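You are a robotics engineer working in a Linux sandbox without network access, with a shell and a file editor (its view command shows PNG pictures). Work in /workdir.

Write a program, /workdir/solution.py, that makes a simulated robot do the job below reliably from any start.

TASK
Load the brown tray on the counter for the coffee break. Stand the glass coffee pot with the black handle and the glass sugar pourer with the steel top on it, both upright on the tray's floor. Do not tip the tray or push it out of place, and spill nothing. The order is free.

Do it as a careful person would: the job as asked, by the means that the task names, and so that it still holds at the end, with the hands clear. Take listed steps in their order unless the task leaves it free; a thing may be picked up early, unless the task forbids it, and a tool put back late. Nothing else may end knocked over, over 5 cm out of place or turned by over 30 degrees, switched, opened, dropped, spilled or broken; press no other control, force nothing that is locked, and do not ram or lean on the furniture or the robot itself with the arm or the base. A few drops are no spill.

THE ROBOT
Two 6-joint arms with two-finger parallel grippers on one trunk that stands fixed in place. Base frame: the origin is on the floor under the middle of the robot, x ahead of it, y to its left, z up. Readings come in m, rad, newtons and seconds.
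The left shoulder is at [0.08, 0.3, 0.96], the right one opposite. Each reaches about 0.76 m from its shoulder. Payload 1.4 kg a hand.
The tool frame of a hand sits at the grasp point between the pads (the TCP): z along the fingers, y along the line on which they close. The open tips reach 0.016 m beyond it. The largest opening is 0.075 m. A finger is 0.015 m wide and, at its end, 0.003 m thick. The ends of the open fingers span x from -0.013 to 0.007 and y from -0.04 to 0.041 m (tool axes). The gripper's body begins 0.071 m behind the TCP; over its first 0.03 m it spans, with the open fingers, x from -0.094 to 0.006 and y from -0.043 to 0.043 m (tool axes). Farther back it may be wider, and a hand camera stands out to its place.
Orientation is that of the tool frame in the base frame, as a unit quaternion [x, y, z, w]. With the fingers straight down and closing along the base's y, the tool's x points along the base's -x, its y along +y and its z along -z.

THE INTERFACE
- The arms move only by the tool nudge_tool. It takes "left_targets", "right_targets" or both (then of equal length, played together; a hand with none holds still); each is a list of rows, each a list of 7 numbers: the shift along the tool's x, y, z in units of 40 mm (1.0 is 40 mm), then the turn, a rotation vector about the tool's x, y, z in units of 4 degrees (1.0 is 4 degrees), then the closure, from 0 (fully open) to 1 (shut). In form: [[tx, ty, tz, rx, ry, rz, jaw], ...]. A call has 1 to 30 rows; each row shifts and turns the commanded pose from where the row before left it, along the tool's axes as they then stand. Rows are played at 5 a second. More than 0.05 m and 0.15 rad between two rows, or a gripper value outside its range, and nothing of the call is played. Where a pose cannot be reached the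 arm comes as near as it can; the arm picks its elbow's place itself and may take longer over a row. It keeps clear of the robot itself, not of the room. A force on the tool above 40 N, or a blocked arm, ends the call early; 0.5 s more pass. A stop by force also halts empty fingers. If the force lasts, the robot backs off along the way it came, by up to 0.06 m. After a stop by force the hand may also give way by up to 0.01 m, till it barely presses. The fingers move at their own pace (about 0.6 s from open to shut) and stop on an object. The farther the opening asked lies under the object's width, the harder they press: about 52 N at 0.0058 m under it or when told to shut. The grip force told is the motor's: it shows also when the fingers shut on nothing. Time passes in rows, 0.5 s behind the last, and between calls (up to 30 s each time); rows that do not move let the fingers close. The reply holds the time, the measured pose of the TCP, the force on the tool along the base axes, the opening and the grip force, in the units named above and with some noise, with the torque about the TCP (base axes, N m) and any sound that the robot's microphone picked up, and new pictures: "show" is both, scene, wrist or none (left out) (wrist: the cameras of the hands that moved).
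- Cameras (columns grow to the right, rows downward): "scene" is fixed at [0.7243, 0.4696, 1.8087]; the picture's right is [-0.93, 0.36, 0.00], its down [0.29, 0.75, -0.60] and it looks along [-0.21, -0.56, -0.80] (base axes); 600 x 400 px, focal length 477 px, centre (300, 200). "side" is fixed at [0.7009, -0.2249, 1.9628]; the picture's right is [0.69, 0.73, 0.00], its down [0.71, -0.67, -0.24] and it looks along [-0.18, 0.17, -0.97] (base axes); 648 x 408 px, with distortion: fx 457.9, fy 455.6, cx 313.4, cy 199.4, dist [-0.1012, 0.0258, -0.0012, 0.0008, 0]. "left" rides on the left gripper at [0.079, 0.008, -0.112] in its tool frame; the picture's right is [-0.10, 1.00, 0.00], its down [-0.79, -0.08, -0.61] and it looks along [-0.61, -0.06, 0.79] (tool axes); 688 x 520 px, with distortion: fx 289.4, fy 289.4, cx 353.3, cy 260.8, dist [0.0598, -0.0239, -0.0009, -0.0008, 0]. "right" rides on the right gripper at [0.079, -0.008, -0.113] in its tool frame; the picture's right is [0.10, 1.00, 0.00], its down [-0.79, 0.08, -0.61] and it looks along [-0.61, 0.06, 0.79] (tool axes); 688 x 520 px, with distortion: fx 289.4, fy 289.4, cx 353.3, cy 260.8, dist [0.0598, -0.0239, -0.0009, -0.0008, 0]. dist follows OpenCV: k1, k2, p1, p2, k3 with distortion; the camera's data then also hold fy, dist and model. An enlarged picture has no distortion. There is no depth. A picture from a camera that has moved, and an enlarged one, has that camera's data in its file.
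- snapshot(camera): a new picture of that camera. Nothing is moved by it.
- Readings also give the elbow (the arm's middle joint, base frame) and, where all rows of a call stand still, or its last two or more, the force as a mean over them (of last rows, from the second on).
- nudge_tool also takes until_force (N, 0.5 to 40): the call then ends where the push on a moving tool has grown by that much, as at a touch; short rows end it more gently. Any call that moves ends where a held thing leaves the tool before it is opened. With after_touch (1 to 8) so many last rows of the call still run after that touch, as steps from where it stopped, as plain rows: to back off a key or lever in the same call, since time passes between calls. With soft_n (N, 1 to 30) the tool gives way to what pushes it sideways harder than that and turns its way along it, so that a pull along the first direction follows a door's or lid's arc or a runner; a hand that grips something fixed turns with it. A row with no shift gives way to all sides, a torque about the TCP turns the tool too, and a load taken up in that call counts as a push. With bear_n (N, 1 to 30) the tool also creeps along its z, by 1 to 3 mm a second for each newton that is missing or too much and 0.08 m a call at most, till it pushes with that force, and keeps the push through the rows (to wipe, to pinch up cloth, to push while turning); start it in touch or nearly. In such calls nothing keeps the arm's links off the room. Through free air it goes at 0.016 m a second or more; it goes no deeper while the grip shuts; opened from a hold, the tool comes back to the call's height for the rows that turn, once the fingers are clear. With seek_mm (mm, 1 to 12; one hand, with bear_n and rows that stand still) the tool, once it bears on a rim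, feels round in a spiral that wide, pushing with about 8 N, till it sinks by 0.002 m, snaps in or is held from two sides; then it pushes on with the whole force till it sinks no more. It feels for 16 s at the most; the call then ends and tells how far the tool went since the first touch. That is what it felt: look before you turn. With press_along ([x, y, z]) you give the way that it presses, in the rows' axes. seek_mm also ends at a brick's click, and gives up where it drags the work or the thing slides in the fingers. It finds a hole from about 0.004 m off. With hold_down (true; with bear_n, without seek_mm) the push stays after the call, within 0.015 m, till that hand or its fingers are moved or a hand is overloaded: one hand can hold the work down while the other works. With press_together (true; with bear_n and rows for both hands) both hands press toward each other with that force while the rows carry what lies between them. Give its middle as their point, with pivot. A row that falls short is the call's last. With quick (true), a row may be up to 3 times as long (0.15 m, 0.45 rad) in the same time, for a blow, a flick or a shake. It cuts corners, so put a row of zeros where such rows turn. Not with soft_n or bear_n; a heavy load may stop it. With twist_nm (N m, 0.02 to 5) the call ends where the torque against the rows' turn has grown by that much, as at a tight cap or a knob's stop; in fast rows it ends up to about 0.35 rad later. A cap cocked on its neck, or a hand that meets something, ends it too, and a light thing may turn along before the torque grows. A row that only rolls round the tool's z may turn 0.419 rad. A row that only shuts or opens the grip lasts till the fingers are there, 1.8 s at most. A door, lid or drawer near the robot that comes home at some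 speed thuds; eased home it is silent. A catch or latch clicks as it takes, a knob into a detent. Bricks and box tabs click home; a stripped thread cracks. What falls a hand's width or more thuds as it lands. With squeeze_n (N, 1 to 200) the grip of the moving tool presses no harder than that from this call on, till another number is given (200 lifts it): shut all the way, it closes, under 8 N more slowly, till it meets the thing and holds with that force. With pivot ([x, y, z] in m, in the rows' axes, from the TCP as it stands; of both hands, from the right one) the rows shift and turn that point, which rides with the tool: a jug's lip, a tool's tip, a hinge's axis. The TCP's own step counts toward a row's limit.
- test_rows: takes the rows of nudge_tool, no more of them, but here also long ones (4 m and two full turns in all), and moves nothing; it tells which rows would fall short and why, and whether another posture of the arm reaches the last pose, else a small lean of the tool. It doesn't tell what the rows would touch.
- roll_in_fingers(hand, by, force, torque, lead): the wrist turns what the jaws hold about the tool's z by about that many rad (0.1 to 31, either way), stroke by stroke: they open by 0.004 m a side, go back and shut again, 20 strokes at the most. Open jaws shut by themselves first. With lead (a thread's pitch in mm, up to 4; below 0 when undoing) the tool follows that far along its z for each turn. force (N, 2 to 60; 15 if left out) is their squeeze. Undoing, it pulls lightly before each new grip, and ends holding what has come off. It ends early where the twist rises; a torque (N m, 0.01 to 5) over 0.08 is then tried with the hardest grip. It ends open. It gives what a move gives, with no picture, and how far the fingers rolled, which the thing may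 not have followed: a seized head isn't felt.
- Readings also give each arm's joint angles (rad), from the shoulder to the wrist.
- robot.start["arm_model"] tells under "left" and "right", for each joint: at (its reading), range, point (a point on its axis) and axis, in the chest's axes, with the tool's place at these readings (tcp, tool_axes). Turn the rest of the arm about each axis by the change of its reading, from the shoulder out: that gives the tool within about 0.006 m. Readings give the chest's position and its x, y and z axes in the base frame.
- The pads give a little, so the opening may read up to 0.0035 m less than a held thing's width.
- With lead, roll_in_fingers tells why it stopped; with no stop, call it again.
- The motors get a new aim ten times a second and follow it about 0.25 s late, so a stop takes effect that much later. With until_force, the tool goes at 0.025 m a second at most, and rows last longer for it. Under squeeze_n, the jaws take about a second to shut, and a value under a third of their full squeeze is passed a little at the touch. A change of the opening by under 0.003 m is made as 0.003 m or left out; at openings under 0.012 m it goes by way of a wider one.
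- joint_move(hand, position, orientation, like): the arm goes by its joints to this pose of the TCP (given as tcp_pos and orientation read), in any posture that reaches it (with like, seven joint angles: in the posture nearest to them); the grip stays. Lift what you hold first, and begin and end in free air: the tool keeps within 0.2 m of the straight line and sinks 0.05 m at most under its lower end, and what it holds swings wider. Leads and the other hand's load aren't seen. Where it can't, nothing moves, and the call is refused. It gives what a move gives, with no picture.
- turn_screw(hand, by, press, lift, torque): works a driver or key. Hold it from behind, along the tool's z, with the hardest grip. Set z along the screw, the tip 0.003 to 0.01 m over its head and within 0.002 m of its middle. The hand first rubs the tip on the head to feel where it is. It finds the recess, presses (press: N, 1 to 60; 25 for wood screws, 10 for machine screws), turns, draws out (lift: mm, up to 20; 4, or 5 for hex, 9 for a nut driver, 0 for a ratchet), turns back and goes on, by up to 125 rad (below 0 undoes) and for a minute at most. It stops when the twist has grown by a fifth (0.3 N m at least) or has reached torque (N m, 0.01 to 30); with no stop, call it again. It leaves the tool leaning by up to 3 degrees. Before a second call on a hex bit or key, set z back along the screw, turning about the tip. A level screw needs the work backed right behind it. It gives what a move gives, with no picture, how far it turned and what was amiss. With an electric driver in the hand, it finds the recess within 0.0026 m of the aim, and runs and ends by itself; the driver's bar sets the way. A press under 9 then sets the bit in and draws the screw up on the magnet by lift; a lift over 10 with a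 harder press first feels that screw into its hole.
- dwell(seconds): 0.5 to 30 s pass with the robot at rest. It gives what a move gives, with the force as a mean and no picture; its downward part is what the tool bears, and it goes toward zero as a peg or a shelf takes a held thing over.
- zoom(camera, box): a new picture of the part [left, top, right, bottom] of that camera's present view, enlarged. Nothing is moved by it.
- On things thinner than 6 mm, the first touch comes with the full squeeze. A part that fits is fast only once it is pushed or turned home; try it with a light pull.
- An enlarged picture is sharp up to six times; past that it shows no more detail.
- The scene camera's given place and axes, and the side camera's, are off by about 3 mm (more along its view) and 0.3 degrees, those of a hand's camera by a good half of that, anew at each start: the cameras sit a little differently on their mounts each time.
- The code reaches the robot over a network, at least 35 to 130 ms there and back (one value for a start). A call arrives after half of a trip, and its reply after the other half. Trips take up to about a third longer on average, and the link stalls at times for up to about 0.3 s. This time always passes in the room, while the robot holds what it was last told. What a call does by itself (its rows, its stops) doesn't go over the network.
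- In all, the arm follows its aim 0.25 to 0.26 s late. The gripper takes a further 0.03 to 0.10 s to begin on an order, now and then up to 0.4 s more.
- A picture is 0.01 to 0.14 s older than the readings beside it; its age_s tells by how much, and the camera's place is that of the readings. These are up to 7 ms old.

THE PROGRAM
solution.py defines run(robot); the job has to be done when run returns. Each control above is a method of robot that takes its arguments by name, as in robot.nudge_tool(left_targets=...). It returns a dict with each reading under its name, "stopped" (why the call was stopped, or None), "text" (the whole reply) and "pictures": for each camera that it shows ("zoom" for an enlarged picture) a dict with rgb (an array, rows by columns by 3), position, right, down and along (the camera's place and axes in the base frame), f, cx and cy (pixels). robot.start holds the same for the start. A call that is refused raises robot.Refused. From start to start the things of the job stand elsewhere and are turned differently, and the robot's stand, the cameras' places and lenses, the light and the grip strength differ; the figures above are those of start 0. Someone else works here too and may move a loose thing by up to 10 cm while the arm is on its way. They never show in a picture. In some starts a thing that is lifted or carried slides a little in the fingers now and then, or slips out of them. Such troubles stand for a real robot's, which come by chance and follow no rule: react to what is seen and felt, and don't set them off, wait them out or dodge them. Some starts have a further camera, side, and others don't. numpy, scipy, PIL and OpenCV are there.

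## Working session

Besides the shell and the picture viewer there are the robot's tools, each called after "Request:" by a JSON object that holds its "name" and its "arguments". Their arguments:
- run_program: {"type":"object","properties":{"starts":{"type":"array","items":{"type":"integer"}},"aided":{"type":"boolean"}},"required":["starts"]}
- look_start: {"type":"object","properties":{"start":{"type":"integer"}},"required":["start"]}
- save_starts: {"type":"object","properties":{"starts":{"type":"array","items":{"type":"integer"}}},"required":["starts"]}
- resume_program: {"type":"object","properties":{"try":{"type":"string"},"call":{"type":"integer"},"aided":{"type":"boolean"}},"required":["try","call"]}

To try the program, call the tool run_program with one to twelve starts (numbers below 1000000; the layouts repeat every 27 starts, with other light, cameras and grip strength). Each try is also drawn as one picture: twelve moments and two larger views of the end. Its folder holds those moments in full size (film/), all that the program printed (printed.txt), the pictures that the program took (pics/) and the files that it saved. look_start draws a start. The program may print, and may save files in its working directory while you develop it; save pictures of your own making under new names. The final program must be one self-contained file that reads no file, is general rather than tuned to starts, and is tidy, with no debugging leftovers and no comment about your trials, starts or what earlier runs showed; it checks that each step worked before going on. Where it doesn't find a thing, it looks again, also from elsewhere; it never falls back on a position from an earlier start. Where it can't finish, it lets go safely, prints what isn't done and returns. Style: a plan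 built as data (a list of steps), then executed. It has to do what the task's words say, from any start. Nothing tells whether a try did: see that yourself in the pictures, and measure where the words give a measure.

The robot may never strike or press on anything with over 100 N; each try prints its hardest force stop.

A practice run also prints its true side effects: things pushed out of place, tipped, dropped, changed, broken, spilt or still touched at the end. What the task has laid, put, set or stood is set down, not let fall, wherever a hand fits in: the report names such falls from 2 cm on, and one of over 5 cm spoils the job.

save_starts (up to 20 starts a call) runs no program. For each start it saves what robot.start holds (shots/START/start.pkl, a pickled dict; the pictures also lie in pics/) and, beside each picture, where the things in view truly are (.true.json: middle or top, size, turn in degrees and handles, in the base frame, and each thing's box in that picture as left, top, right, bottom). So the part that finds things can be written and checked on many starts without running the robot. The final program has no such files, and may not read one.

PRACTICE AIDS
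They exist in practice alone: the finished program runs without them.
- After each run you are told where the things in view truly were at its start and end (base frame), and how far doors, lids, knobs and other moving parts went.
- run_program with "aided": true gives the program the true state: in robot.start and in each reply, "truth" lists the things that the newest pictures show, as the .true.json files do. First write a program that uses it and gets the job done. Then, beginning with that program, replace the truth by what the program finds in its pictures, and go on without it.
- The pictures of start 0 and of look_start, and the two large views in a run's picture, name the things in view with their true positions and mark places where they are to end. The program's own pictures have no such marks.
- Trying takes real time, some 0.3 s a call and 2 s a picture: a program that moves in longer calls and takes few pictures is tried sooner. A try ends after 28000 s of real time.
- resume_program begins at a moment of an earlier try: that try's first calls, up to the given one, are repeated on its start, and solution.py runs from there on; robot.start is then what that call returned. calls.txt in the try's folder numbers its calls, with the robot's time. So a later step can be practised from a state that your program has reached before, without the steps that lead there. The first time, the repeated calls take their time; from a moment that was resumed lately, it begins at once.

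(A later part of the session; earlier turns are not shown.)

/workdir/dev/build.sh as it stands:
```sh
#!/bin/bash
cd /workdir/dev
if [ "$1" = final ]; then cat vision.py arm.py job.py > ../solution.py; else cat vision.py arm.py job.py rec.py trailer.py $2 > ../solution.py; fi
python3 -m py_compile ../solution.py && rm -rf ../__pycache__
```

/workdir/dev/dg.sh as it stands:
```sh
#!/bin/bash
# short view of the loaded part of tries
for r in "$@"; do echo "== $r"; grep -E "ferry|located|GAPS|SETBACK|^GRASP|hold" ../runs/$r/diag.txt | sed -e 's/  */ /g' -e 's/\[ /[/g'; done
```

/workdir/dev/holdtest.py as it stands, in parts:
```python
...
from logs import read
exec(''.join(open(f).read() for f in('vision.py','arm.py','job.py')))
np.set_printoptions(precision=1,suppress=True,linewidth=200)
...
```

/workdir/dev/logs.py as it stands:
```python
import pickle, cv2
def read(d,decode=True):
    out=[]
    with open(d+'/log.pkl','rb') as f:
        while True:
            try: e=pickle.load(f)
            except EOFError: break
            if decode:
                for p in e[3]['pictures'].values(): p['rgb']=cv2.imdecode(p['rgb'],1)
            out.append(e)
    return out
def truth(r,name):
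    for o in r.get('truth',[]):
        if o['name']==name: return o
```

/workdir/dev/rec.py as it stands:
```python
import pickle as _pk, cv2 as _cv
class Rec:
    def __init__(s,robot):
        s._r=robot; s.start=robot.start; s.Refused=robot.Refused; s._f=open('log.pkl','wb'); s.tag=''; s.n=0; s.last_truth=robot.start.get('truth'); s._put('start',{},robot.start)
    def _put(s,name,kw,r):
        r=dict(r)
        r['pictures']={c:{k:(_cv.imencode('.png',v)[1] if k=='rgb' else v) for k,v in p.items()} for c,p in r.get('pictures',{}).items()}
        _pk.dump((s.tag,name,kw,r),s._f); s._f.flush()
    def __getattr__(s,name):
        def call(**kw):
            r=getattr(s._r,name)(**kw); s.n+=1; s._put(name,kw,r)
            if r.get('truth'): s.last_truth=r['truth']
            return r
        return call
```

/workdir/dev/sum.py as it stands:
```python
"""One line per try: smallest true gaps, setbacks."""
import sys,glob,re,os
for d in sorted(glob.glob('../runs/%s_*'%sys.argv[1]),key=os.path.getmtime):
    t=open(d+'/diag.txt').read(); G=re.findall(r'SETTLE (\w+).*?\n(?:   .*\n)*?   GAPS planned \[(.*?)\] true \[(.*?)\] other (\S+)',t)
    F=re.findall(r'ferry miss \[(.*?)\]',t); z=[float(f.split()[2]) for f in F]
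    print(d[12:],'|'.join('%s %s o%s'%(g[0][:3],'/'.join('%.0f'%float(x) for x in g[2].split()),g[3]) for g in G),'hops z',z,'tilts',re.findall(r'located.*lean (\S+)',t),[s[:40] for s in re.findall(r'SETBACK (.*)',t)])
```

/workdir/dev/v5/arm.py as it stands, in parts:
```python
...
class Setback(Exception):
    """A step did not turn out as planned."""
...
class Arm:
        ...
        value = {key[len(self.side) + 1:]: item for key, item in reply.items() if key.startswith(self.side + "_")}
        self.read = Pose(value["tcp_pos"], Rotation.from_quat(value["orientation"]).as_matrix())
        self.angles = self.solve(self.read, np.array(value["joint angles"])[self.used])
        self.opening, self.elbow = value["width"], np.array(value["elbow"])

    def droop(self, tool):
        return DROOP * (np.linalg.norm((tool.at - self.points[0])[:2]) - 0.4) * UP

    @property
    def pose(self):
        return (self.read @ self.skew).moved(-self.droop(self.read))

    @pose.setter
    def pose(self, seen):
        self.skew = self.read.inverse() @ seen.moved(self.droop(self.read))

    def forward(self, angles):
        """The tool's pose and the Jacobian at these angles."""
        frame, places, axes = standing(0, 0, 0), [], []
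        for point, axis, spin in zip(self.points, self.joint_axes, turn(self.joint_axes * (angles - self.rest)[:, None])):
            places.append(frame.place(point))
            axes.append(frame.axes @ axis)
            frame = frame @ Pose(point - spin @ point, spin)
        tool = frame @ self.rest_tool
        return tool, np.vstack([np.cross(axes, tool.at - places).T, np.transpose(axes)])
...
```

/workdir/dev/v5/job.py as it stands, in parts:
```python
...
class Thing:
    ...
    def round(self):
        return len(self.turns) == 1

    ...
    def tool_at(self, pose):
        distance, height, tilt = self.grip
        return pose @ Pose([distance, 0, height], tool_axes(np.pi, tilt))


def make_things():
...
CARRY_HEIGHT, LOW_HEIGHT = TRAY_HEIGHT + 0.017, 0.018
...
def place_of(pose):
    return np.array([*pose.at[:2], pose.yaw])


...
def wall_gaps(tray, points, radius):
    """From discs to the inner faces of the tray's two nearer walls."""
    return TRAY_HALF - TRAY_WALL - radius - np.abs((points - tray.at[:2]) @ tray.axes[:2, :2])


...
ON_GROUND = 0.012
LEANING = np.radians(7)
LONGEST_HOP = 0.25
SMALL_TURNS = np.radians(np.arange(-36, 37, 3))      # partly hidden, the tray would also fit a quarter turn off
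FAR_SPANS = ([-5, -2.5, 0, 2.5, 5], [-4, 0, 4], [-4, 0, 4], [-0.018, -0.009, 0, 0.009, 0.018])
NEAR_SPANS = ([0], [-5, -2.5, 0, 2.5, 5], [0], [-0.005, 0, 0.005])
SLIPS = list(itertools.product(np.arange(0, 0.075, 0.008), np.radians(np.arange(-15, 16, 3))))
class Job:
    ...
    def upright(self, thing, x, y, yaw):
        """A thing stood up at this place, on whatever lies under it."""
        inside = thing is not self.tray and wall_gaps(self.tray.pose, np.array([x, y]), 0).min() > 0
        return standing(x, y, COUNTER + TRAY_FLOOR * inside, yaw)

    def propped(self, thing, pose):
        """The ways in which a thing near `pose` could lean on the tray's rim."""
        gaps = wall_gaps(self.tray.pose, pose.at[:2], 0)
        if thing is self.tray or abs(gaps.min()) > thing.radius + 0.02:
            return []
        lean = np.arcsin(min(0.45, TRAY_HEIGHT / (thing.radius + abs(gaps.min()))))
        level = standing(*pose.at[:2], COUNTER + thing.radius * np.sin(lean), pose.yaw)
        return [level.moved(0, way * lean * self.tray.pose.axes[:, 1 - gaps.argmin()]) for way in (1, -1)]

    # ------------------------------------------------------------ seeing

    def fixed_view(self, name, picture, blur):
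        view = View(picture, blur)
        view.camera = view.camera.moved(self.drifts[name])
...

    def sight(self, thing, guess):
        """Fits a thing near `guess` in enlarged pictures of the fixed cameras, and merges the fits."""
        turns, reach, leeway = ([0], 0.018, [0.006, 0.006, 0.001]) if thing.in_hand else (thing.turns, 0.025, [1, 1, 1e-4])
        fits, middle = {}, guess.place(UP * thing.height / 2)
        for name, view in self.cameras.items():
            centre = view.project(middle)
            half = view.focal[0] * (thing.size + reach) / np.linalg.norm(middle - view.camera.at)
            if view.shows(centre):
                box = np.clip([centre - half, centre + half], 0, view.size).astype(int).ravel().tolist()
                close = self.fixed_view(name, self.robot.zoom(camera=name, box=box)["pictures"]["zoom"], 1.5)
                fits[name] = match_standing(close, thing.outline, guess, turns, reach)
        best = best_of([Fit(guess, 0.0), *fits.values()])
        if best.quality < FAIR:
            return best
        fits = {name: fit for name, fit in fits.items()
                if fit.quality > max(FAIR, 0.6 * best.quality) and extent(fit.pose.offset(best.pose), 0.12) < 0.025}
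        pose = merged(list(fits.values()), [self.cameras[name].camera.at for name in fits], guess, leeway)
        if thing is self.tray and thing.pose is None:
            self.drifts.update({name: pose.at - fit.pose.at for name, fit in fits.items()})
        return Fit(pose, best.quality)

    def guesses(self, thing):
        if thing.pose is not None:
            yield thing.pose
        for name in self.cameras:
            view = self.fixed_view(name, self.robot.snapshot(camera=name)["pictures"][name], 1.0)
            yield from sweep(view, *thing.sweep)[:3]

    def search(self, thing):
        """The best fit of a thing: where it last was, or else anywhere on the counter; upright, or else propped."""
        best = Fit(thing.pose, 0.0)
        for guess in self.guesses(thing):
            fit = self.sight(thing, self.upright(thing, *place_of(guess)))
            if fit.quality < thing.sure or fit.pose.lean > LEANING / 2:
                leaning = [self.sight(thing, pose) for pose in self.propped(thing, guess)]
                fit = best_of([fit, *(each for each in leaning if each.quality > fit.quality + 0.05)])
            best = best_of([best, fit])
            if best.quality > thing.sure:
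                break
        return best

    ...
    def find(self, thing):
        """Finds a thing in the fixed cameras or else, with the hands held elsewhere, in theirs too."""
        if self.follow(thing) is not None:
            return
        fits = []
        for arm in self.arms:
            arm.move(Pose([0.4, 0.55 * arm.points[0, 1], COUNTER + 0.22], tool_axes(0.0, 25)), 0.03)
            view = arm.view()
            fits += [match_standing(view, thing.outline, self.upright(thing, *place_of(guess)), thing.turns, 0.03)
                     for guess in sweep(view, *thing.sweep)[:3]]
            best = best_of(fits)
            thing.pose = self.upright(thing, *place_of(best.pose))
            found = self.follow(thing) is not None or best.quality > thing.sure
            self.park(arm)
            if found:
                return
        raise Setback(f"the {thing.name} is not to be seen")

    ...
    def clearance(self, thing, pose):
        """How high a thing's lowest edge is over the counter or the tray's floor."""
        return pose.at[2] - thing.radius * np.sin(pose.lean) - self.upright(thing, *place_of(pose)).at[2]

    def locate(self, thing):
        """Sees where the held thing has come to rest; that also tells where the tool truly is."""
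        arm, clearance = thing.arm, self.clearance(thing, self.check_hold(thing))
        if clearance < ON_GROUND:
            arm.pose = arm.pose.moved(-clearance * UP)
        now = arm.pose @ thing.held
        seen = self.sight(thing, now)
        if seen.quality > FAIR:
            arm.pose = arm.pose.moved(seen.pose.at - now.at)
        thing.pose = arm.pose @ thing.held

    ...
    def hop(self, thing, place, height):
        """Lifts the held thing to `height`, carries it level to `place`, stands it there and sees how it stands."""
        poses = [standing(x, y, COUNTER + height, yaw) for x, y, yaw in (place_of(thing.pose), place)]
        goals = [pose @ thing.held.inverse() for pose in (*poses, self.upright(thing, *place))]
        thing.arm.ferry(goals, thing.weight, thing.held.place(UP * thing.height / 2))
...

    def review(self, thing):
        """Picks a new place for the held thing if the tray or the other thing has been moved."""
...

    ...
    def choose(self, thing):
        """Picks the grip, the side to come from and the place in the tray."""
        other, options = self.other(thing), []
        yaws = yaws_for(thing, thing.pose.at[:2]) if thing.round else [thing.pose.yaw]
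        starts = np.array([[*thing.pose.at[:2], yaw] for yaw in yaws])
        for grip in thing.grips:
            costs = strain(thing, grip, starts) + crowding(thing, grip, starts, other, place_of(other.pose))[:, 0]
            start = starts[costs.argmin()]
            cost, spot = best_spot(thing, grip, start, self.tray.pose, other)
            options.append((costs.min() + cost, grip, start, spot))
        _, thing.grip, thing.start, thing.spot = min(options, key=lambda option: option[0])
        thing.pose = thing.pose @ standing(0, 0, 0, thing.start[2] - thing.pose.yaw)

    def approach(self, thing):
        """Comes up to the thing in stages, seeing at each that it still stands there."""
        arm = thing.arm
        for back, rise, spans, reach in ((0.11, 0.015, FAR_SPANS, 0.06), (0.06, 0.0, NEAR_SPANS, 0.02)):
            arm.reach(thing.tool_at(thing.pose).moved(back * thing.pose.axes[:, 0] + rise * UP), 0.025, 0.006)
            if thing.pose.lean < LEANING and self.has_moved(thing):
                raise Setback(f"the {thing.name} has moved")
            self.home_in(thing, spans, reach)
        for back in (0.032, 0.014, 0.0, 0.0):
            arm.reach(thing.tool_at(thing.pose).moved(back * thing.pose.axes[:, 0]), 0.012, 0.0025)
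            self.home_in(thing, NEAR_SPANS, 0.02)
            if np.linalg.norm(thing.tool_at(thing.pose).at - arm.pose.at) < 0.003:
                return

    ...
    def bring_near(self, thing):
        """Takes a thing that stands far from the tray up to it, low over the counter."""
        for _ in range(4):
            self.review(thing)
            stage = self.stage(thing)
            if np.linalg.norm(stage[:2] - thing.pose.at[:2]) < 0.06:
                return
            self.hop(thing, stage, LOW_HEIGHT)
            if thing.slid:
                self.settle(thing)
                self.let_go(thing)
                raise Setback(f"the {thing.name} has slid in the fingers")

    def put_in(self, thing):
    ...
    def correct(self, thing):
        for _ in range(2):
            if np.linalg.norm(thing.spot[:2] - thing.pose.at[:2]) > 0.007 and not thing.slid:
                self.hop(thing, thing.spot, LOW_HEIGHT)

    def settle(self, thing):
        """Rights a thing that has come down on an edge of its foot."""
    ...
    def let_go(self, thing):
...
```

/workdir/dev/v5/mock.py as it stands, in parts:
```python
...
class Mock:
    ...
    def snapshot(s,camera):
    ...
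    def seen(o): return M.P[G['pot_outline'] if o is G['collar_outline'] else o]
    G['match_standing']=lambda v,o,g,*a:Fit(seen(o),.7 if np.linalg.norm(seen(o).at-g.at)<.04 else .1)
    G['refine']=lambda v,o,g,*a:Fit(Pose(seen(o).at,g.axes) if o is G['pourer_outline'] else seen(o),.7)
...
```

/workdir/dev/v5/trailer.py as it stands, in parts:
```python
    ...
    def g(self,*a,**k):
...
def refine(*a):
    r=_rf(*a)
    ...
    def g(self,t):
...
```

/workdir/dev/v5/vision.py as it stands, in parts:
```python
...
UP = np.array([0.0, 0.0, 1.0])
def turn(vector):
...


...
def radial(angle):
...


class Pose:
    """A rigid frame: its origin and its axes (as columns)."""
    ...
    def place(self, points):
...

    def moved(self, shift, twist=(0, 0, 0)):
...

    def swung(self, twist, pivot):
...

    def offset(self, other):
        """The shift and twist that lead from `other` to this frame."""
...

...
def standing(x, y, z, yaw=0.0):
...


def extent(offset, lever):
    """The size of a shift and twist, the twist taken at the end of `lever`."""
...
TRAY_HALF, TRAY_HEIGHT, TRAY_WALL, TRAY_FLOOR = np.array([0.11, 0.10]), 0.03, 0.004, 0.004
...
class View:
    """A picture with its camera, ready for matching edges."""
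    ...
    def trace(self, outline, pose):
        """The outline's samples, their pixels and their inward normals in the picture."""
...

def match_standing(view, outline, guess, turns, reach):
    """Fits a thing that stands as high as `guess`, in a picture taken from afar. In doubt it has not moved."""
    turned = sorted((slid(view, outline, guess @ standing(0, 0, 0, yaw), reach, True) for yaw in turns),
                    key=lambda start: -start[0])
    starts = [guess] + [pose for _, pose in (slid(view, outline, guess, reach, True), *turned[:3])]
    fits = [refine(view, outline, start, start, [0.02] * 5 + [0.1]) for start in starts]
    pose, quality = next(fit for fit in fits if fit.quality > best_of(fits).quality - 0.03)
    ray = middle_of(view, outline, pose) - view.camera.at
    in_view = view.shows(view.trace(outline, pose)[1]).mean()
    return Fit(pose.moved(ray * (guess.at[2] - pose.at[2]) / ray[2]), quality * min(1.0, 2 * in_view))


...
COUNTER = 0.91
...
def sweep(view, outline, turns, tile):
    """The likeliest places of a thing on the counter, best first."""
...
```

```bash
cd /workdir/dev; ./dg.sh 031_start64 031_start65 029_start31 029_start7; python3 sum.py 031; python3 sum.py 029; python3 sum.py 030
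```

```text
== 031_start64
GRASP coffee pot #30
 hold L0.56 L0.57 d [0. 0. 0. 0. 0.] w 0.0157 err [-1.2 3.2 -0.1] yaw 0.2 lean 0.9/0 foot 0.910
 ferry miss [-9.1 -2.1 -34.2 2.1 5.8 -1. ] dr 29 len 89 #38
 hold L0.27 L0.24 0.67 d [-12.6 3.1 -42.8 2. 6.4] w 0.0176 err [0.4 2.8 -1.5] yaw -0.3 lean 0.6/0 foot 0.910
 located err [0.3 3.9 0.2] yaw -0.3 lean 0.6/0 foot 0.910 to spot [-0.7 -165.8]
 GAPS planned [16. 15.8] true [0.4 -149.6] other 287 tray err [3.7 4. 0. ] yaw 
 SETBACK the coffee pot has slid in the fingers [] err [0.3 3.9 0.2] yaw -0.3 lean 0.6/0 foot 0.910
GRASP coffee pot #69
 hold L0.18 L0.48 0.44 d [0. 0. 0. 0. 0.] w 0.0158 err [-0.9 2.9 -0.4] yaw -1.1 lean 0.7/0 foot 0.910
 SETBACK stopped in row 9 (left hand): the held thing left the tool; the commanded pose is now the measured one [] err [23.2 4.4 -0.4] yaw -0.1 lean 0.7/0 foot 0.910
GRASP coffee pot #100
 hold L0.55 L0.55 d [0. 0. 0. 0. 0.] w 0.0159 err [-0.3 2.9 -0.1] yaw -0.6 lean 0.8/0 foot 0.910
 ferry miss [-1.2 0.3 -1.4 0.3 0.6 0. ] dr 91 len 157 #107
 hold L0.42 L0.47 0.46 d [-0.4 -0.3 -0.7 -0.1 1.5] w 0.0157 err [2.3 2.1 -1. ] yaw -0.0 lean 1.0/1 foot 0.914
 located err [-0.6 4.2 -1.6] yaw -0.0 lean 1.0/1 foot 0.914 to spot [0.9 -0.8]
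 GAPS planned [16.1 16.4] true [12.7 15.1] other 128 tray err [3.7 4.8 0. ] yaw 
 GAPS planned [16.1 16.4] true [12.7 15.1] other 128 tray err [3.7 4.8 0. ] yaw 
GRASP sugar pourer #133
 hold L0.68 L0.68 d [0. 0. 0. 0. 0.] w 0.0616 err [3.3 5.1 -0.6] yaw 0.0 lean 0.2/0 foot 0.910
 ferry miss [-0.1 -1.3 -0.3 -0.2 -0.1 -0. ] dr 17 len 131 #140
 hold L0.68 L0.68 d [-0.1 0. -0.1 -0. 0.1] w 0.0616 err [1.3 4.8 -0.3] yaw 0.0 lean 0.3/0 foot 0.914
 located err [1.3 4.8 -0.3] yaw 0.0 lean 0.3/0 foot 0.914 to spot [0.1 -1.6]
 GAPS planned [16.1 16.2] true [18.7 16.6] other 19 tray err [3.7 4. 0. ] yaw 
 GAPS planned [16.1 16.2] true [18.7 16.6] other 19 tray err [3.7 4. 0. ] yaw 
== 031_start65
GRASP coffee pot #31
 hold L0.52 L0.53 d [0. 0. 0. 0. 0.] w 0.0160 err [-0.9 -0.7 0.5] yaw 0.2 lean 0.8/0 foot 0.910
 ferry miss [-1.7 0.2 -0.5 0.2 -0. -0.2] dr 88 len 159 #38
 hold L0.46 L0.46 0.47 d [0.3 -0.5 0.2 -0.3 0.2] w 0.0160 err [-0.6 -4.2 0.2] yaw -0.6 lean 0.5/0 foot 0.914
 located err [2. -1.3 -0.1] yaw -0.6 lean 0.5/0 foot 0.914 to spot [-4.5 -2. ]
 GAPS planned [16.1 16.6] true [9.1 14.9] other 117 tray err [4.3 -1.2 0. ] y
 GAPS planned [16.1 16.6] true [9.1 14.9] other 117 tray err [4.3 -1.2 0. ] y
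 SETBACK the sugar pourer has moved [] err [-49.7 -5.1 0.5] yaw 0.0 lean 0.0/0 foot 0.910
GRASP sugar pourer #83
 hold L0.79 L0.79 d [0. 0. 0. 0. 0.] w 0.0613 err [4.9 -2.8 0.1] yaw 0.0 lean 0.1/0 foot 0.910
 ferry miss [-23.6 -6.8 -64.4 -5.1 11.2 0.6] dr -60 len 174 #91
 hold L0.19 L0.20 0.68 d [-14.1 -17.3 -59.1 -10.7 12.2] w 0.0538 err [4.3 -6.7 3.2] yaw 0.0 lean 6.0/7 foot 0.912
 located err [4.2 -7.3 0.1] yaw 0.0 lean 6.0/7 foot 0.912 to spot [-21. 6.]
 GAPS planned [19. 19.1] true [40.2 18.5] other 5 tray err [4.7 -1.9 0. ] y
 hold L0.66 L0.66 d [0.1 0.1 -0.2 -0. 0.2] w 0.0538 err [5.6 -2.5 -0.2] yaw 0.0 lean 0.3/1 foot 0.914
 located err [5.6 -2.5 -0.3] yaw 0.0 lean 0.3/1 foot 0.914 to spot [-21.4 7.2]
 GAPS planned [19. 19.1] true [39.1 12.6] other 10 tray err [4.7 -1.9 0. ] y
== 029_start31
 SETBACK the coffee pot has moved [] err [-85.7 45.9 -0.5] yaw -4.0 lean 0.0/0 foot 0.910
GRASP coffee pot #47
 hold L0.61 d [0. 0. 0. 0. 0.] w 0.0163 err [-4.9 0.9 0.4] yaw -0.2 lean 0.7/0 foot 0.910
 ferry miss [-0.8 1.3 -2.6 0.4 0.8 0.1] dr 25 len 108 #54
 hold L0.34 0.42 0.37 d [-0.6 0. -1. -0.1 0.1] w 0.0156 err [-4.8 -4. 0.1] yaw 0.1 lean 0.8/2 foot 0.909
 located err [-5.2 1.2 -1.4] yaw 0.1 lean 0.8/2 foot 0.909 to spot [-29.5 -159.8]
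 ferry miss [-2.5 3.2 1.8 0.5 0.9 0.2] dr 61 len 143 #62
 hold L0.31 0.41 0.42 d [5.9 0.7 4.4 0.9 0.2] w 0.0156 err [2.2 0.3 3.3] yaw 0.8 lean 0.9/0 foot 0.914
 located err [-2.7 3.8 0.2] yaw 0.8 lean 0.9/0 foot 0.914 to spot [-5.2 -0.1]
 GAPS planned [34.3 11.4] true [28.8 13.1] other 117 tray err [-2.2 1.9 0. ] y
 GAPS planned [34.3 11.4] true [28.8 13.1] other 117 tray err [-2.2 1.9 0. ] y
GRASP sugar pourer #88
 hold L0.71 d [0. 0. 0. 0. 0.] w 0.0615 err [-1.2 3. -0.3] yaw 0.0 lean 0.1/0 foot 0.910
 ferry miss [-23.8 1.1 -59. -0.2 11.7 -0.1] dr -81 len 152 #95
 hold L0.15 0.21 0.34 d [-12.6 -3.7 -55. -1.3 10.9] w 0.0530 err [2.3 2.6 0.5] yaw 0.0 lean 1.4/9 foot 0.913
 located err [2.3 2.6 -3.7] yaw 0.0 lean 1.4/9 foot 0.913 to spot [-23.3 4.6]
 GAPS planned [13. 13.] true [33. 6.] other 6 tray err [-1.4 0.7 0. ] y
 hold L0.33 0.67 d [-15.5 -4.7 -2.6 -2.9 9.7] w 0.0530 err [-14.2 -2.1 -6.3] yaw 0.0 lean 9.8/9 foot 0.913
 located err [-12.7 -2.5 1.3] yaw 0.0 lean 9.8/9 foot 0.913 to spot [-9.3 9.7]
 SETBACK stopped in row 8 (right hand): the held thing left the tool; the commanded pose is now the measured one [] err [-4.7 -1.5 6.3] yaw 0.0 lean 9.8/0 foot 0.914
== 029_start7
GRASP coffee pot #29
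 hold L0.49 0.53 0.53 d [0. 0. 0. 0. 0.] w 0.0162 err [-6.3 1.5 0.3] yaw -0.4 lean 1.3/0 foot 0.910
 SETBACK stopped in row 9 (left hand): the held thing left the tool; the commanded pose is now the measured one [] err [8.1 9.7 0.3] yaw 9.6 lean 1.3/0 foot 0.910
GRASP coffee pot #60
 hold L0.56 d [0. 0. 0. 0. 0.] w 0.0162 err [-6.1 1.1 -0.5] yaw -1.3 lean 0.6/0 foot 0.910
 ferry miss [-1. 2.3 -4.2 0.4 0.7 0.1] dr 75 len 159 #67
 hold L0.35 0.47 0.45 d [-4.8 1.7 -1.9 1.5 3.9] w 0.0160 err [-7.1 -0.8 -1.1] yaw -1.0 lean 3.3/3 foot 0.913
 located err [-6.7 4.8 -1.4] yaw -1.0 lean 3.3/3 foot 0.913 to spot [2. -3.9]
 GAPS planned [16.1 16.1] true [11.6 14.1] other 131 tray err [-0.3 2.9 -0. ] y
 GAPS planned [16.1 16.1] true [11.6 14.1] other 131 tray err [-0.3 2.9 -0. ] y
GRASP sugar pourer #93
 hold L0.72 d [0. 0. 0. 0. 0.] w 0.0622 err [-1.5 2.9 -0.6] yaw 0.0 lean 0.1/0 foot 0.910
 ferry miss [-1.4 2.1 -0.3 -0.1 -0.1 0.1] dr 44 len 150 #100
 hold L0.59 d [0.1 0.8 -0.5 -0.2 0.2] w 0.0622 err [-2. 3.8 -0.8] yaw 0.0 lean 0.3/0 foot 0.914
 located err [-1.4 3.9 -0.3] yaw 0.0 lean 0.3/0 foot 0.914 to spot [-2.1 1.2]
 GAPS planned [16.1 18.8] true [19. 17.2] other 20 tray err [-0.3 2.5 0. ] y
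 GAPS planned [16.1 18.8] true [19. 17.2] other 20 tray err [-0.3 2.5 0. ] y
start63 cof 15/17 o128|sug 18/19 o17 hops z [-2.8, -3.9] tilts ['1.1/2', '0.9/1'] []
start54 cof 12/14 o202|sug 20/21 o16 hops z [0.6, -0.4, -1.2] tilts ['0.6/0', '0.5/0', '0.3/1'] []
start60 cof 22/9 o280|sug 16/17 o18 hops z [1.6, -0.3, -0.2] tilts ['0.7/1', '0.3/1', '0.2/1'] []
start62 cof 14/23 o150|sug 15/14 o19 hops z [-0.7, 0.6, 0.1] tilts ['0.6/0', '0.2/1', '0.2/0'] []
start56 cof 15/15 o166|sug 19/16 o18 hops z [-2.7, -2.4] tilts ['0.3/1', '0.3/0'] ['the sugar pourer has moved [] err [-11.8']
start66 cof 12/13 o170|sug 15/23 o19 hops z [-0.1, -0.0, -1.7] tilts ['0.4/0', '0.3/0', '0.3/0'] []
start65 cof 9/15 o117|sug 39/13 o10 hops z [-0.5, -64.4] tilts ['0.5/0', '6.0/7', '0.3/1'] ['the sugar pourer has moved [] err [-49.7']
start59 cof 14/18 o198|sug 23/17 o13 hops z [0.4, -4.0, -7.6] tilts ['0.6/1', '1.0/1', '4.0/3', '0.3/1'] []
start55 cof 17/16 o178|sug 17/18 o17 hops z [-0.3, -1.6, -2.4] tilts ['0.3/1', '0.3/0', '0.4/1'] ['the sugar pourer has moved [] err [ 5.2 ']
start67 cof 12/16 o251|sug 18/22 o17 hops z [0.3, 0.2, 0.0] tilts ['0.3/0', '0.3/0', '0.3/1'] ['the coffee pot has moved [] err [-42.8  ']
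start57 cof 17/8 o134|sug 16/19 o21 hops z [-1.1, -3.1] tilts ['0.4/1', '0.2/0'] ['the sugar pourer has moved [] err [-58. ']
start64 cof 0/-150 o287|cof 13/15 o128|sug 19/17 o19 hops z [-34.2, -1.4, -0.3] tilts ['0.6/0', '1.0/1', '0.3/0'] ['the coffee pot has slid in the fingers [', 'stopped in row 9 (left hand): the held t']
start16 cof 9/17 o305|sug 15/22 o22 hops z [-0.6, -0.6, 0.2] tilts ['0.6/1', '0.1/1', '0.2/1'] []
start7 cof 12/14 o131|sug 19/17 o20 hops z [-4.2, -0.3] tilts ['3.3/3', '0.3/0'] ['stopped in row 9 (left hand): the held t']
start25 cof 15/11 o177|sug 17/22 o18 hops z [0.6, -2.4] tilts ['0.4/0', '0.3/0'] ['the sugar pourer has moved [] err [-40.8']
start31 cof 29/13 o117 hops z [-2.6, 1.8, -59.0] tilts ['0.8/2', '0.9/0', '1.4/9', '9.8/9'] ['the coffee pot has moved [] err [-85.7  ', 'stopped in row 8 (right hand): the held ']
start16 cof 15/10 o310|sug 24/20 o26 hops z [-23.1, -3.0, -9.3, -0.8, 0.4] tilts ['3.9/4', '4.2/7', '5.7/7', '1.3/9', '0.3/1', '0.2/0'] []
start26 cof 20/20 o150|sug 14/12 o17 hops z [-27.1, -2.7, 0.1, -1.9] tilts ['5.4/5', '0.9/10', '0.2/9', '0.3/0'] ['stopped in row 18 (right hand): the held']
start21 cof 12/17 o227|sug 16/19 o19 hops z [-20.5, 1.3, -0.6, -0.3, 0.2] tilts ['3.5/2', '0.2/1', '0.3/1', '0.2/0', '0.4/0'] ['the coffee pot has moved [] err [-10.   ']
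```

```bash
cd /workdir/dev; python3 - <<'E'
import re
def sub(f,a,b):
    s=open(f).read(); assert s.count(a)==1,(f,a,s.count(a)); open(f,'w').write(s.replace(a,b))
sub('vision.py','''def match_standing(view, outline, guess, turns, reach):
    """Fits a thing that stands as high as `guess`, in a picture taken from afar. In doubt it has not moved."""
    turned = sorted((slid(view, outline, guess @ standing(0, 0, 0, yaw), reach, True) for yaw in turns),
                    key=lambda start: -start[0])
    starts = [guess] + [pose for _, pose in (slid(view, outline, guess, reach, True), *turned[:3])]
''','''def match_standing(view, outline, guesses, reach):
    """Fits a thing that stands like one of the guesses, in a picture taken from afar. In doubt it is the first."""
    guess = guesses[0]
    shifted, *turned = (slid(view, outline, pose, reach, True) for pose in guesses)
    starts = [guess] + [pose for _, pose in (shifted, *sorted(turned, key=lambda start: -start[0])[:3])]
''')
sub('job.py','''    @property
    def slid(self):
        """Whether it sits in the fingers far from how it was taken."""
        return extent(self.tool_at(self.held).offset(standing(0, 0, 0)), 0.1) > 0.014

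''','''    @property
    def well_held(self):
        """Whether it sits in the fingers as it should for carrying."""
        return self.grip in self.grips and extent(self.tool_at(self.held).offset(standing(0, 0, 0)), 0.1) < 0.014

    def turned(self, pose):
        return [pose] + [pose @ standing(0, 0, 0, yaw) for yaw in self.turns if yaw]

''')
sub('job.py','''    def propped(self, thing, pose):
        """The ways in which a thing near `pose` could lean on the tray's rim."""
        gaps = wall_gaps(self.tray.pose, pose.at[:2], 0)
        if thing is self.tray or abs(gaps.min()) > thing.radius + 0.02:
            return []
        lean = np.arcsin(min(0.45, TRAY_HEIGHT / (thing.radius + abs(gaps.min()))))
        level = standing(*pose.at[:2], COUNTER + thing.radius * np.sin(lean), pose.yaw)
        return [level.moved(0, way * lean * self.tray.pose.axes[:, 1 - gaps.argmin()]) for way in (1, -1)]
''','''    def propped(self, thing, pose):
        """The ways in which a thing near `pose` could lean, on its handle or on the tray's rim, each in all its turns."""
        if thing is self.tray:
            return
        if not thing.round:
            yield [turned @ ON_HANDLE for turned in thing.turned(pose)]
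        gaps = wall_gaps(self.tray.pose, pose.at[:2], 0)
        if abs(gaps.min()) < thing.radius + 0.02:
            lean = np.arcsin(min(0.45, TRAY_HEIGHT / (thing.radius + abs(gaps.min()))))
            level = standing(*pose.at[:2], COUNTER + thing.radius * np.sin(lean), pose.yaw)
            for way in (1, -1):
                yield thing.turned(level.moved(0, way * lean * self.tray.pose.axes[:, 1 - gaps.argmin()]))
''')
sub('job.py','''    def sight(self, thing, guess):
        """Fits a thing near `guess` in enlarged pictures of the fixed cameras, and merges the fits."""
        turns, reach, leeway = ([0], 0.018, [0.006, 0.006, 0.001]) if thing.in_hand else (thing.turns, 0.025, [1, 1, 1e-4])
        fits, middle = {}, guess.place(UP * thing.height / 2)
''','''    def sight(self, thing, guesses):
        """Fits a thing near one of the guesses in enlarged pictures of the fixed cameras, and merges the fits."""
        reach, leeway = (0.018, [0.006, 0.006, 0.001]) if thing.in_hand else (0.025, [1, 1, 1e-4])
        fits, guess = {}, guesses[0]
        middle = np.mean([pose.place(UP * thing.height / 2) for pose in guesses], axis=0)
''')
sub('job.py','match_standing(close, thing.outline, guess, turns, reach)','match_standing(close, thing.outline, guesses, reach)')
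sub('job.py','''            fit = self.sight(thing, self.upright(thing, *place_of(guess)))
            if fit.quality < thing.sure or fit.pose.lean > LEANING / 2:
                leaning = [self.sight(thing, pose) for pose in self.propped(thing, guess)]
''','''            upright = self.upright(thing, *place_of(guess))
            fit = self.sight(thing, thing.turned(upright))
            if fit.quality < thing.sure or fit.pose.lean > LEANING / 2:
                leaning = [self.sight(thing, poses) for poses in self.propped(thing, upright)]
''')
sub('job.py','match_standing(view, thing.outline, self.upright(thing, *place_of(guess)), thing.turns, 0.03)','match_standing(view, thing.outline, thing.turned(self.upright(thing, *place_of(guess))), 0.03)')
sub('job.py','seen = self.sight(thing, now)','seen = self.sight(thing, [now])')
sub('job.py','''LONGEST_HOP = 0.25
''','''LONGEST_HOP = 0.25
ON_HANDLE = Pose([-0.061, 0, 0.025], turn([0, np.radians(28), 0]))      # the pot tipped back, its collar in the same place
RIGHTING_GRIP = (0.078, 0.118, 44)
''')
sub('job.py','''        thing.pose = thing.pose @ standing(0, 0, 0, thing.start[2] - thing.pose.yaw)
''','''        thing.pose = thing.pose @ standing(0, 0, 0, thing.start[2] - thing.pose.yaw)
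        if not thing.round and thing.pose.axes[2, 0] < 0.75 * ON_HANDLE.axes[2, 0]:
            thing.grip = RIGHTING_GRIP
''')
sub('job.py','moved(back * thing.pose.axes[:, 0] + rise * UP)','moved(back * radial(thing.pose.yaw) + rise * UP)')
sub('job.py','moved(back * thing.pose.axes[:, 0]), 0.012','moved(back * radial(thing.pose.yaw)), 0.012')
sub('job.py','''        for _ in range(4):
            self.review(thing)
            stage = self.stage(thing)
            if np.linalg.norm(stage[:2] - thing.pose.at[:2]) < 0.06:
                return
            self.hop(thing, stage, LOW_HEIGHT)
            if thing.slid:
                self.settle(thing)
                self.let_go(thing)
                raise Setback(f"the {thing.name} has slid in the fingers")
''','''        for _ in range(4):
            if not thing.well_held and self.clearance(thing, thing.pose) < ON_GROUND:
                self.settle(thing)
                self.let_go(thing)
                raise Setback(f"the {thing.name} needs a new grip")
            self.review(thing)
            stage = self.stage(thing)
            if np.linalg.norm(stage[:2] - thing.pose.at[:2]) < 0.06:
                return
            self.hop(thing, stage, LOW_HEIGHT)
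''')
sub('job.py','> 0.007 and not thing.slid:','> 0.007 and thing.well_held:')
E
cat > t6.py <<'E'
import numpy as np,time
exec(open('vision.py').read()+open('arm.py').read()+open('job.py').read())
from logs import *
L=read('../runs/033_start68')
tray,pot,pourer=make_things()
for i in range(73,80):
    t,n,kw,r=L[i]
    p=list(r['pictures'].values())[0]
    if n=='snapshot':
        G=sweep(View(p,1.0),*pot.sweep)[:3]; print([g.at.round(3) for g in G]); continue
    v=View(p,1.5); g=G[0]; t0=time.time()
    for name,gs in(('up',pot.turned(g)),('handle',[t@ON_HANDLE for t in pot.turned(g)])):
        f=match_standing(v,pot.outline,gs,.025); print(i,kw,name,round(f.quality,2),f.pose.place([.03,0,.0715]).round(3),np.degrees([f.pose.yaw,f.pose.lean]).round(1),round(time.time()-t0,1))
    if i==75: break
E
python3 t6.py
```

```text
[array([0.562, 0.217, 0.91 ]), array([ 0.722, -0.387,  0.91 ]), array([ 0.814, -0.064,  0.91 ])]
74 {'camera': 'scene', 'box': [151, 185, 297, 331]} up 0.3 [0.579 0.193 0.982] [-55.3   0.5] 0.8
74 {'camera': 'scene', 'box': [151, 185, 297, 331]} handle 0.43 [0.559 0.222 0.983] [160.8  28.8] 1.1
75 {'camera': 'side', 'box': [288, 69, 425, 206]} up 0.25 [0.536 0.217 0.981] [-155.3    0.3] 0.8
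75 {'camera': 'side', 'box': [288, 69, 425, 206]} handle 0.64 [0.562 0.221 0.984] [-169.    27.8] 1.1
```

```bash
cd /workdir/dev; cat >> t6.py <<'E'
ims=[]
for i in (74,75):
    v=View(L[i][3]['pictures']['zoom'],1.5); gs=[t@ON_HANDLE for t in pot.turned(G[0])]
    S=[(round(slid(v,pot.outline,p,.025,True)[0],2),round(np.degrees(p.yaw))) for p in gs]; print(sorted(S)[::-1][:8])
    f=match_standing(v,pot.outline,gs,.025)
    p=slid(v,pot.outline,gs[3],.025,True)[1]; f2=refine(v,pot.outline,p,p,[.02]*5+[.1]); print(f2.quality,np.degrees([f2.pose.yaw,f2.pose.lean]))
    for ff in(f,f2):
        im=v.rgb.copy()
        for x,y in v.trace(pot.outline,ff.pose)[1]: cv2.circle(im,(int(x),int(y)),1,(0,255,0),-1)
        ims.append(cv2.resize(im,(500,int(500*im.shape[0]/im.shape[1])))[:330])
cv2.imwrite('../view/p.png',np.vstack([np.hstack(ims[:2]),np.hstack(ims[2:])])[:,:,::-1])
E
python3 t6.py | tail -4
```

```text
[(np.float64(0.33), 170), (np.float64(0.3), 160), (np.float64(0.29), 175), (np.float64(0.28), 165), (np.float64(0.28), 155), (np.float64(0.27), -180), (np.float64(0.26), -170), (np.float64(0.24), 135)]
0.43417832932758005 [-171.55223709   28.73204648]
[(np.float64(0.31), -170), (np.float64(0.3), -165), (np.float64(0.28), -180), (np.float64(0.25), 175), (np.float64(0.25), -175), (np.float64(0.22), 170), (np.float64(0.2), -160), (np.float64(0.17), 160)]
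0.6400322797127406 [-168.97550949   27.79665056]
```

View /workdir/view/p.png

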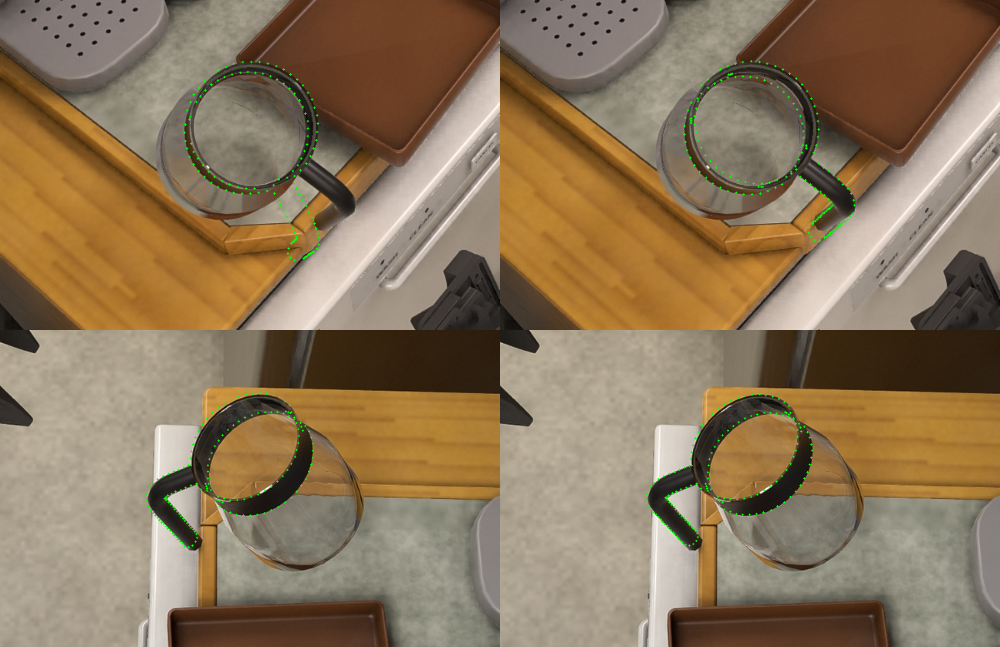

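```bash
cd /workdir/dev; cat >> t6.py <<'E'
v=View(L[74][3]['pictures']['zoom'],1.5); print(v.camera.at, f.pose.axes[:,2])
p=slid(v,pot.outline,f.pose,.025,True)[1]; f2=refine(v,pot.outline,p,p,[.02]*5+[.1]); print(f2.quality,np.degrees([f2.pose.yaw,f2.pose.lean]),f2.pose.axes[:,2])
ims=[]
for ff in(f,f2):
    im=cv2.resize(v.rgb,None,fx=2,fy=2)
    for x,y in v.trace(pot.outline,ff.pose)[1]: cv2.circle(im,(int(2*x),int(2*y)),1,(0,255,0),-1)
    ims.append(im[100:700,300:950])
cv2.imwrite('../view/p.png',np.hstack(ims)[:,:,::-1])
E
python3 t6.py | tail -2; cat exp_rim.py
```

```text
[0.1996 0.4662 1.6901] [-0.46541058 -0.0293472   0.88460824]
0.5255893166630269 [-170.84682747   29.37929412] [-0.49057957  0.00302114  0.87139116]

_put=Job.put_in; _done=[]
def put_in(self,t):
    if not _done and not t.round:
        _done.append(1); a=place_of(t.pose); w=way_between(a,t.spot); P=a+np.linspace(0,1,200)[:,None]*w
        d=wall_gaps(self.tray.pose,P[:,:2],0).min(1); want=[0.03,-0.03,0.008][int(abs(self.tray.pose.at[1])*1e3+.5)//30%3]
        self.hop(t,P[np.argmax(d>want)],CARRY_HEIGHT); _say('ON RIM',want); self.let_go(t); raise Setback('left on the rim for a test')
    _put(self,t)
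Job.put_in=put_in
```

View /workdir/view/p.png

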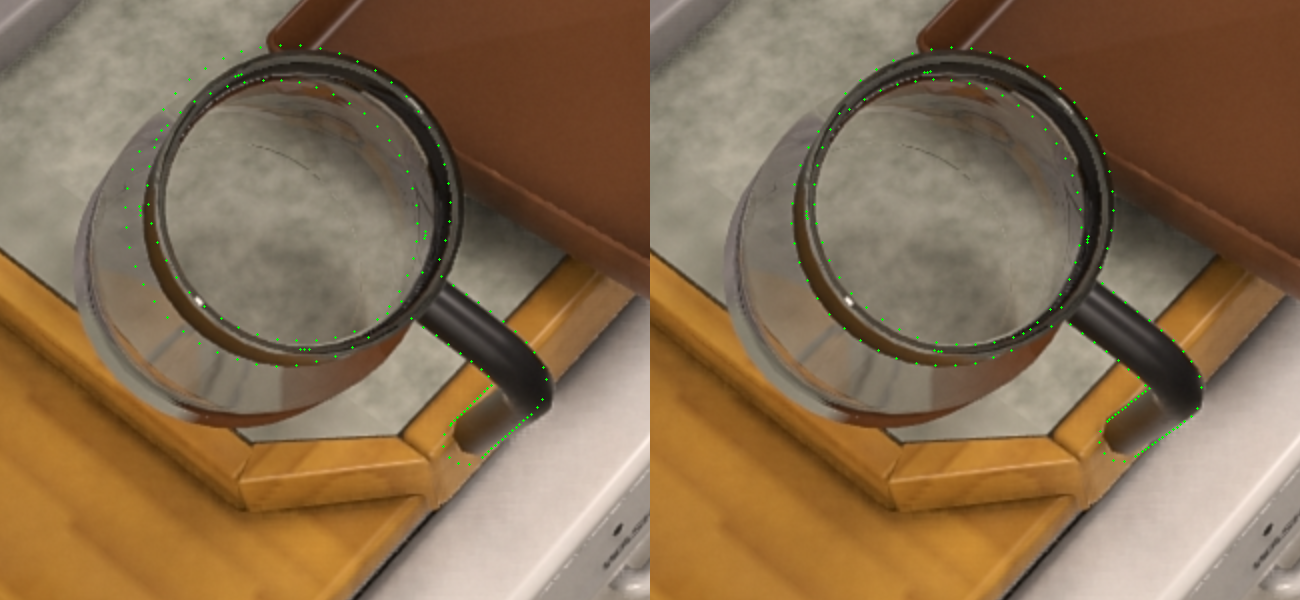

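```bash
cd /workdir/dev; python3 - <<'E'
def sub(f,a,b):
    s=open(f).read(); assert s.count(a)==1,(f,a,s.count(a)); open(f,'w').write(s.replace(a,b))
sub('vision.py','''    fits = [refine(view, outline, start, start, [0.02] * 5 + [0.1]) for start in starts]
''','''    leeway = [0.02] * 3 + [0.02 + 0.2 * guess.lean] * 2 + [0.1]
    reaches = (9, 7) * bool(guess.lean > LEANING) + (5, 4, 3, 2, 2)
    fits = [refine(view, outline, start, start, leeway, reaches) for start in starts]
''')
E
python3 t6.py | head -8
```

```text
[array([0.562, 0.217, 0.91 ]), array([ 0.722, -0.387,  0.91 ]), array([ 0.814, -0.064,  0.91 ])]
74 {'camera': 'scene', 'box': [151, 185, 297, 331]} up 0.3 [0.579 0.193 0.982] [-55.3   0.5] 0.7
74 {'camera': 'scene', 'box': [151, 185, 297, 331]} handle 0.42 [0.561 0.223 0.982] [172.8  30.1] 1.0
75 {'camera': 'side', 'box': [288, 69, 425, 206]} up 0.25 [0.536 0.217 0.981] [-155.3    0.3] 0.8
75 {'camera': 'side', 'box': [288, 69, 425, 206]} handle 0.73 [0.564 0.22  0.983] [-169.6   29.6] 1.1
[(np.float64(0.33), 170), (np.float64(0.3), 160), (np.float64(0.29), 175), (np.float64(0.28), 165), (np.float64(0.28), 155), (np.float64(0.27), -180), (np.float64(0.26), -170), (np.float64(0.24), 135)]
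0.43417832932758005 [-171.55223709   28.73204648]
[(np.float64(0.31), -170), (np.float64(0.3), -165), (np.float64(0.28), -180), (np.float64(0.25), 175), (np.float64(0.25), -175), (np.float64(0.22), 170), (np.float64(0.2), -160), (np.float64(0.17), 160)]
```

```bash
cd /workdir/dev; python3 - <<'E'
def sub(f,a,b):
    s=open(f).read(); assert s.count(a)==1,(f,a,s.count(a)); open(f,'w').write(s.replace(a,b))
sub('job.py','''ON_HANDLE = Pose([-0.061, 0, 0.025], turn([0, np.radians(28), 0]))      # the pot tipped back, its collar in the same place
''','''TIPPED = np.radians(28)                              # the pot, resting on its handle
''')
sub('job.py','''            yield [turned @ ON_HANDLE for turned in thing.turned(pose)]
''','''            tipped = [standing(0, 0, 0).swung([roll, TIPPED, 0], 0.13 * UP).moved(0.01 * UP) for roll in (0, -0.1, 0.1)]
            yield [turned @ each for turned in thing.turned(pose) for each in tipped]
''')
sub('job.py','thing.pose.axes[2, 0] < 0.75 * ON_HANDLE.axes[2, 0]','-thing.pose.axes[2, 0] > 0.7 * TIPPED')
s=open('t6.py').read().split('ims=[]')[0].replace('[t@ON_HANDLE for t in pot.turned(g)]','[turned @ standing(0, 0, 0).swung([roll, TIPPED, 0], 0.13 * UP).moved(0.01 * UP) for turned in pot.turned(g) for roll in (0,-.1,.1)]')
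open('t6.py','w').write(s)
E
python3 t6.py | head -8; sed -i "s/G\['match_standing'\]=lambda v,o,g,\*a:Fit(seen(o),.7 if np.linalg.norm(seen(o).at-g.at)/G['match_standing']=lambda v,o,g,*a:Fit(seen(o),.7 if np.linalg.norm(seen(o).at-g[0].at)/" mock.py; ./build.sh dev; python3 mock.py "[(7,0.3),(4,0.3)]"
```

```text
[array([0.562, 0.217, 0.91 ]), array([ 0.722, -0.387,  0.91 ]), array([ 0.814, -0.064,  0.91 ])]
74 {'camera': 'scene', 'box': [151, 185, 297, 331]} up 0.3 [0.579 0.193 0.982] [-55.3   0.5] 0.7
74 {'camera': 'scene', 'box': [151, 185, 297, 331]} handle 0.59 [0.561 0.216 0.983] [-170.7   29.8] 1.3
75 {'camera': 'side', 'box': [288, 69, 425, 206]} up 0.25 [0.536 0.217 0.981] [-155.3    0.3] 0.7
75 {'camera': 'side', 'box': [288, 69, 425, 206]} handle 0.73 [0.564 0.22  0.983] [-169.6   29.7] 1.4
put_in: trouble
put_in: trouble
Both things stand on the tray.
7 30 calls 78 s [array([16., 16.]), array([17., 16.])]
bring_near: trouble
put_in: trouble
Both things stand on the tray.
4 38 calls 100 s [array([35., 10.]), array([13., 13.])]
```

```bash
cd /workdir/dev; python3 - <<'E'
from logs import *
import numpy as np
L=read('../runs/033_start68',False)
m=L[0][3]['arm_model']
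import json
def conv(x):
    if isinstance(x,dict): return {k:conv(v) for k,v in x.items()}
    return np.asarray(x).tolist()
open('exp_resume.py','w').write('''
_run2=run
def run(robot):
    print(sorted(robot.start))
    robot.start.setdefault('arm_model',%r)
    for c in('scene','side'):
        if c not in robot.start['pictures']: robot.start['pictures'][c]=robot.snapshot(camera=c)['pictures'][c]
    _run2(robot)
'''%conv(m))
E
./build.sh dev exp_resume.py; sed -n 58,68p ../runs/033_start68/calls.txt | cut -c1-150
```

```text
58 81.7 s zoom
59 83.2 s zoom
60 87.6 s nudge_tool
61 88.3 s joint_move
62 90.0 s nudge_tool
63 93.5 s nudge_tool
64 96.9 s nudge_tool
65 97.0 s zoom
66 97.6 s zoom
67 98.2 s zoom
68 99.0 s zoom
```

Request:
{"name": "resume_program", "arguments": {"try": "033_start68", "call": 64, "aided": true}}

```text
start 68: the program ran to its end; ended at 1330 s after 1103 calls; force stops 0; side effects: carafe tipped; picture: runs/034_start68/film.png
truly, at the start (base frame, m): glass carafe middle [0.602, 0.24, 0.982], turned 180.0 degrees; fruit tray middle [0.603, 0.021, 0.925], turned 94.0 degrees; sugar pourer middle [0.584, -0.167, 0.977], turned -85.0 degrees; dishwasher start key middle [0.474, -0.056, 0.826], slid to -0.0 (shut 0.0, open 0.002); dishwasher cancel key middle [0.474, 0.014, 0.826], slid to -0.0 (shut 0.0, open 0.002)
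truly, at the end (base frame, m): glass carafe middle [0.581, 0.027, 0.96], turned 115.0 degrees; fruit tray middle [0.598, 0.022, 0.925], turned 95.0 degrees; sugar pourer middle [0.584, -0.167, 0.977], turned -85.0 degrees; dishwasher start key middle [0.474, -0.056, 0.826], slid to -0.0 (shut 0.0, open 0.002); dishwasher cancel key middle [0.474, 0.014, 0.826], slid to -0.0 (shut 0.0, open 0.002)
truly, parts that move: dishwasher start key slides from 0 (shut) to 2 (open) mm: -0 at the start, -0 to -0 on the way, -0 at the end; dishwasher cancel key slides from 0 (shut) to 2 (open) mm: -0 at the start, -0 to -0 on the way, -0 at the end; carafe brewer lid turns from 0 (shut) to 75 (open) degrees: -0 at the start, -0 to -0 on the way, -0 at the end; carafe brewer sixteen oz key slides from 0 (shut) to 2 (open) mm: -0 at the start, -0 to -0 on the way, -0 at the end; carafe brewer twelve oz key slides from 0 (shut) to 2 (open) mm: -0 at the start, -0 to -0 on the way, -0 at the end; carafe brewer twenty-two oz key slides from 0 (shut) to 2 (open) mm: -0 at the start, -0 to -0 on the way, -0 at the end; pod brewer lid turns from 0 (shut) to 75 (open) degrees: -0 at the start, -0 to -0 on the way, -0 at the end; pod brewer six oz key slides from 0 (shut) to 2 (open) mm: -0 at the start, -0 to -0 on the way, -0 at the end
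['arm_model', 'chest axes', 'chest position', "left joints allow a turn about the tool's z of", 'left_contact_force', 'left_elbow', 'left_finger_force', 'left_joint angles', 'left_moment', 'left_orientation', 'left_tcp_pos', 'left_width', 'pictures', 'right_contact_force', 'right_elbow', 'right_finger_force', 'right_joint angles', 'right_moment', 'right_orientation', 'right_tcp_pos', 'right_width', 'stopped', 'text', 'time', 'truth']
bring_near: the coffee pot needs a new grip
put_in: stopped in row 13 (left hand): the held thing left the tool; the commanded pose is now the measured one
put_in: stopped in row 17 (left hand): the held thing left the tool; the commanded pose is now the measured one
survey: the coffee pot is not to be seen
survey: the coffee pot is not to be seen
survey: the coffee pot is not to be seen
survey: the coffee pot is not to be seen
survey: the coffee pot is not to be seen
survey: the coffee pot is not to be seen
survey: the coffee pot is not to be seen
survey: the coffee pot is not to be seen
survey: the coffee pot is not to be seen
Not on the tray: coffee pot, sugar pourer
```

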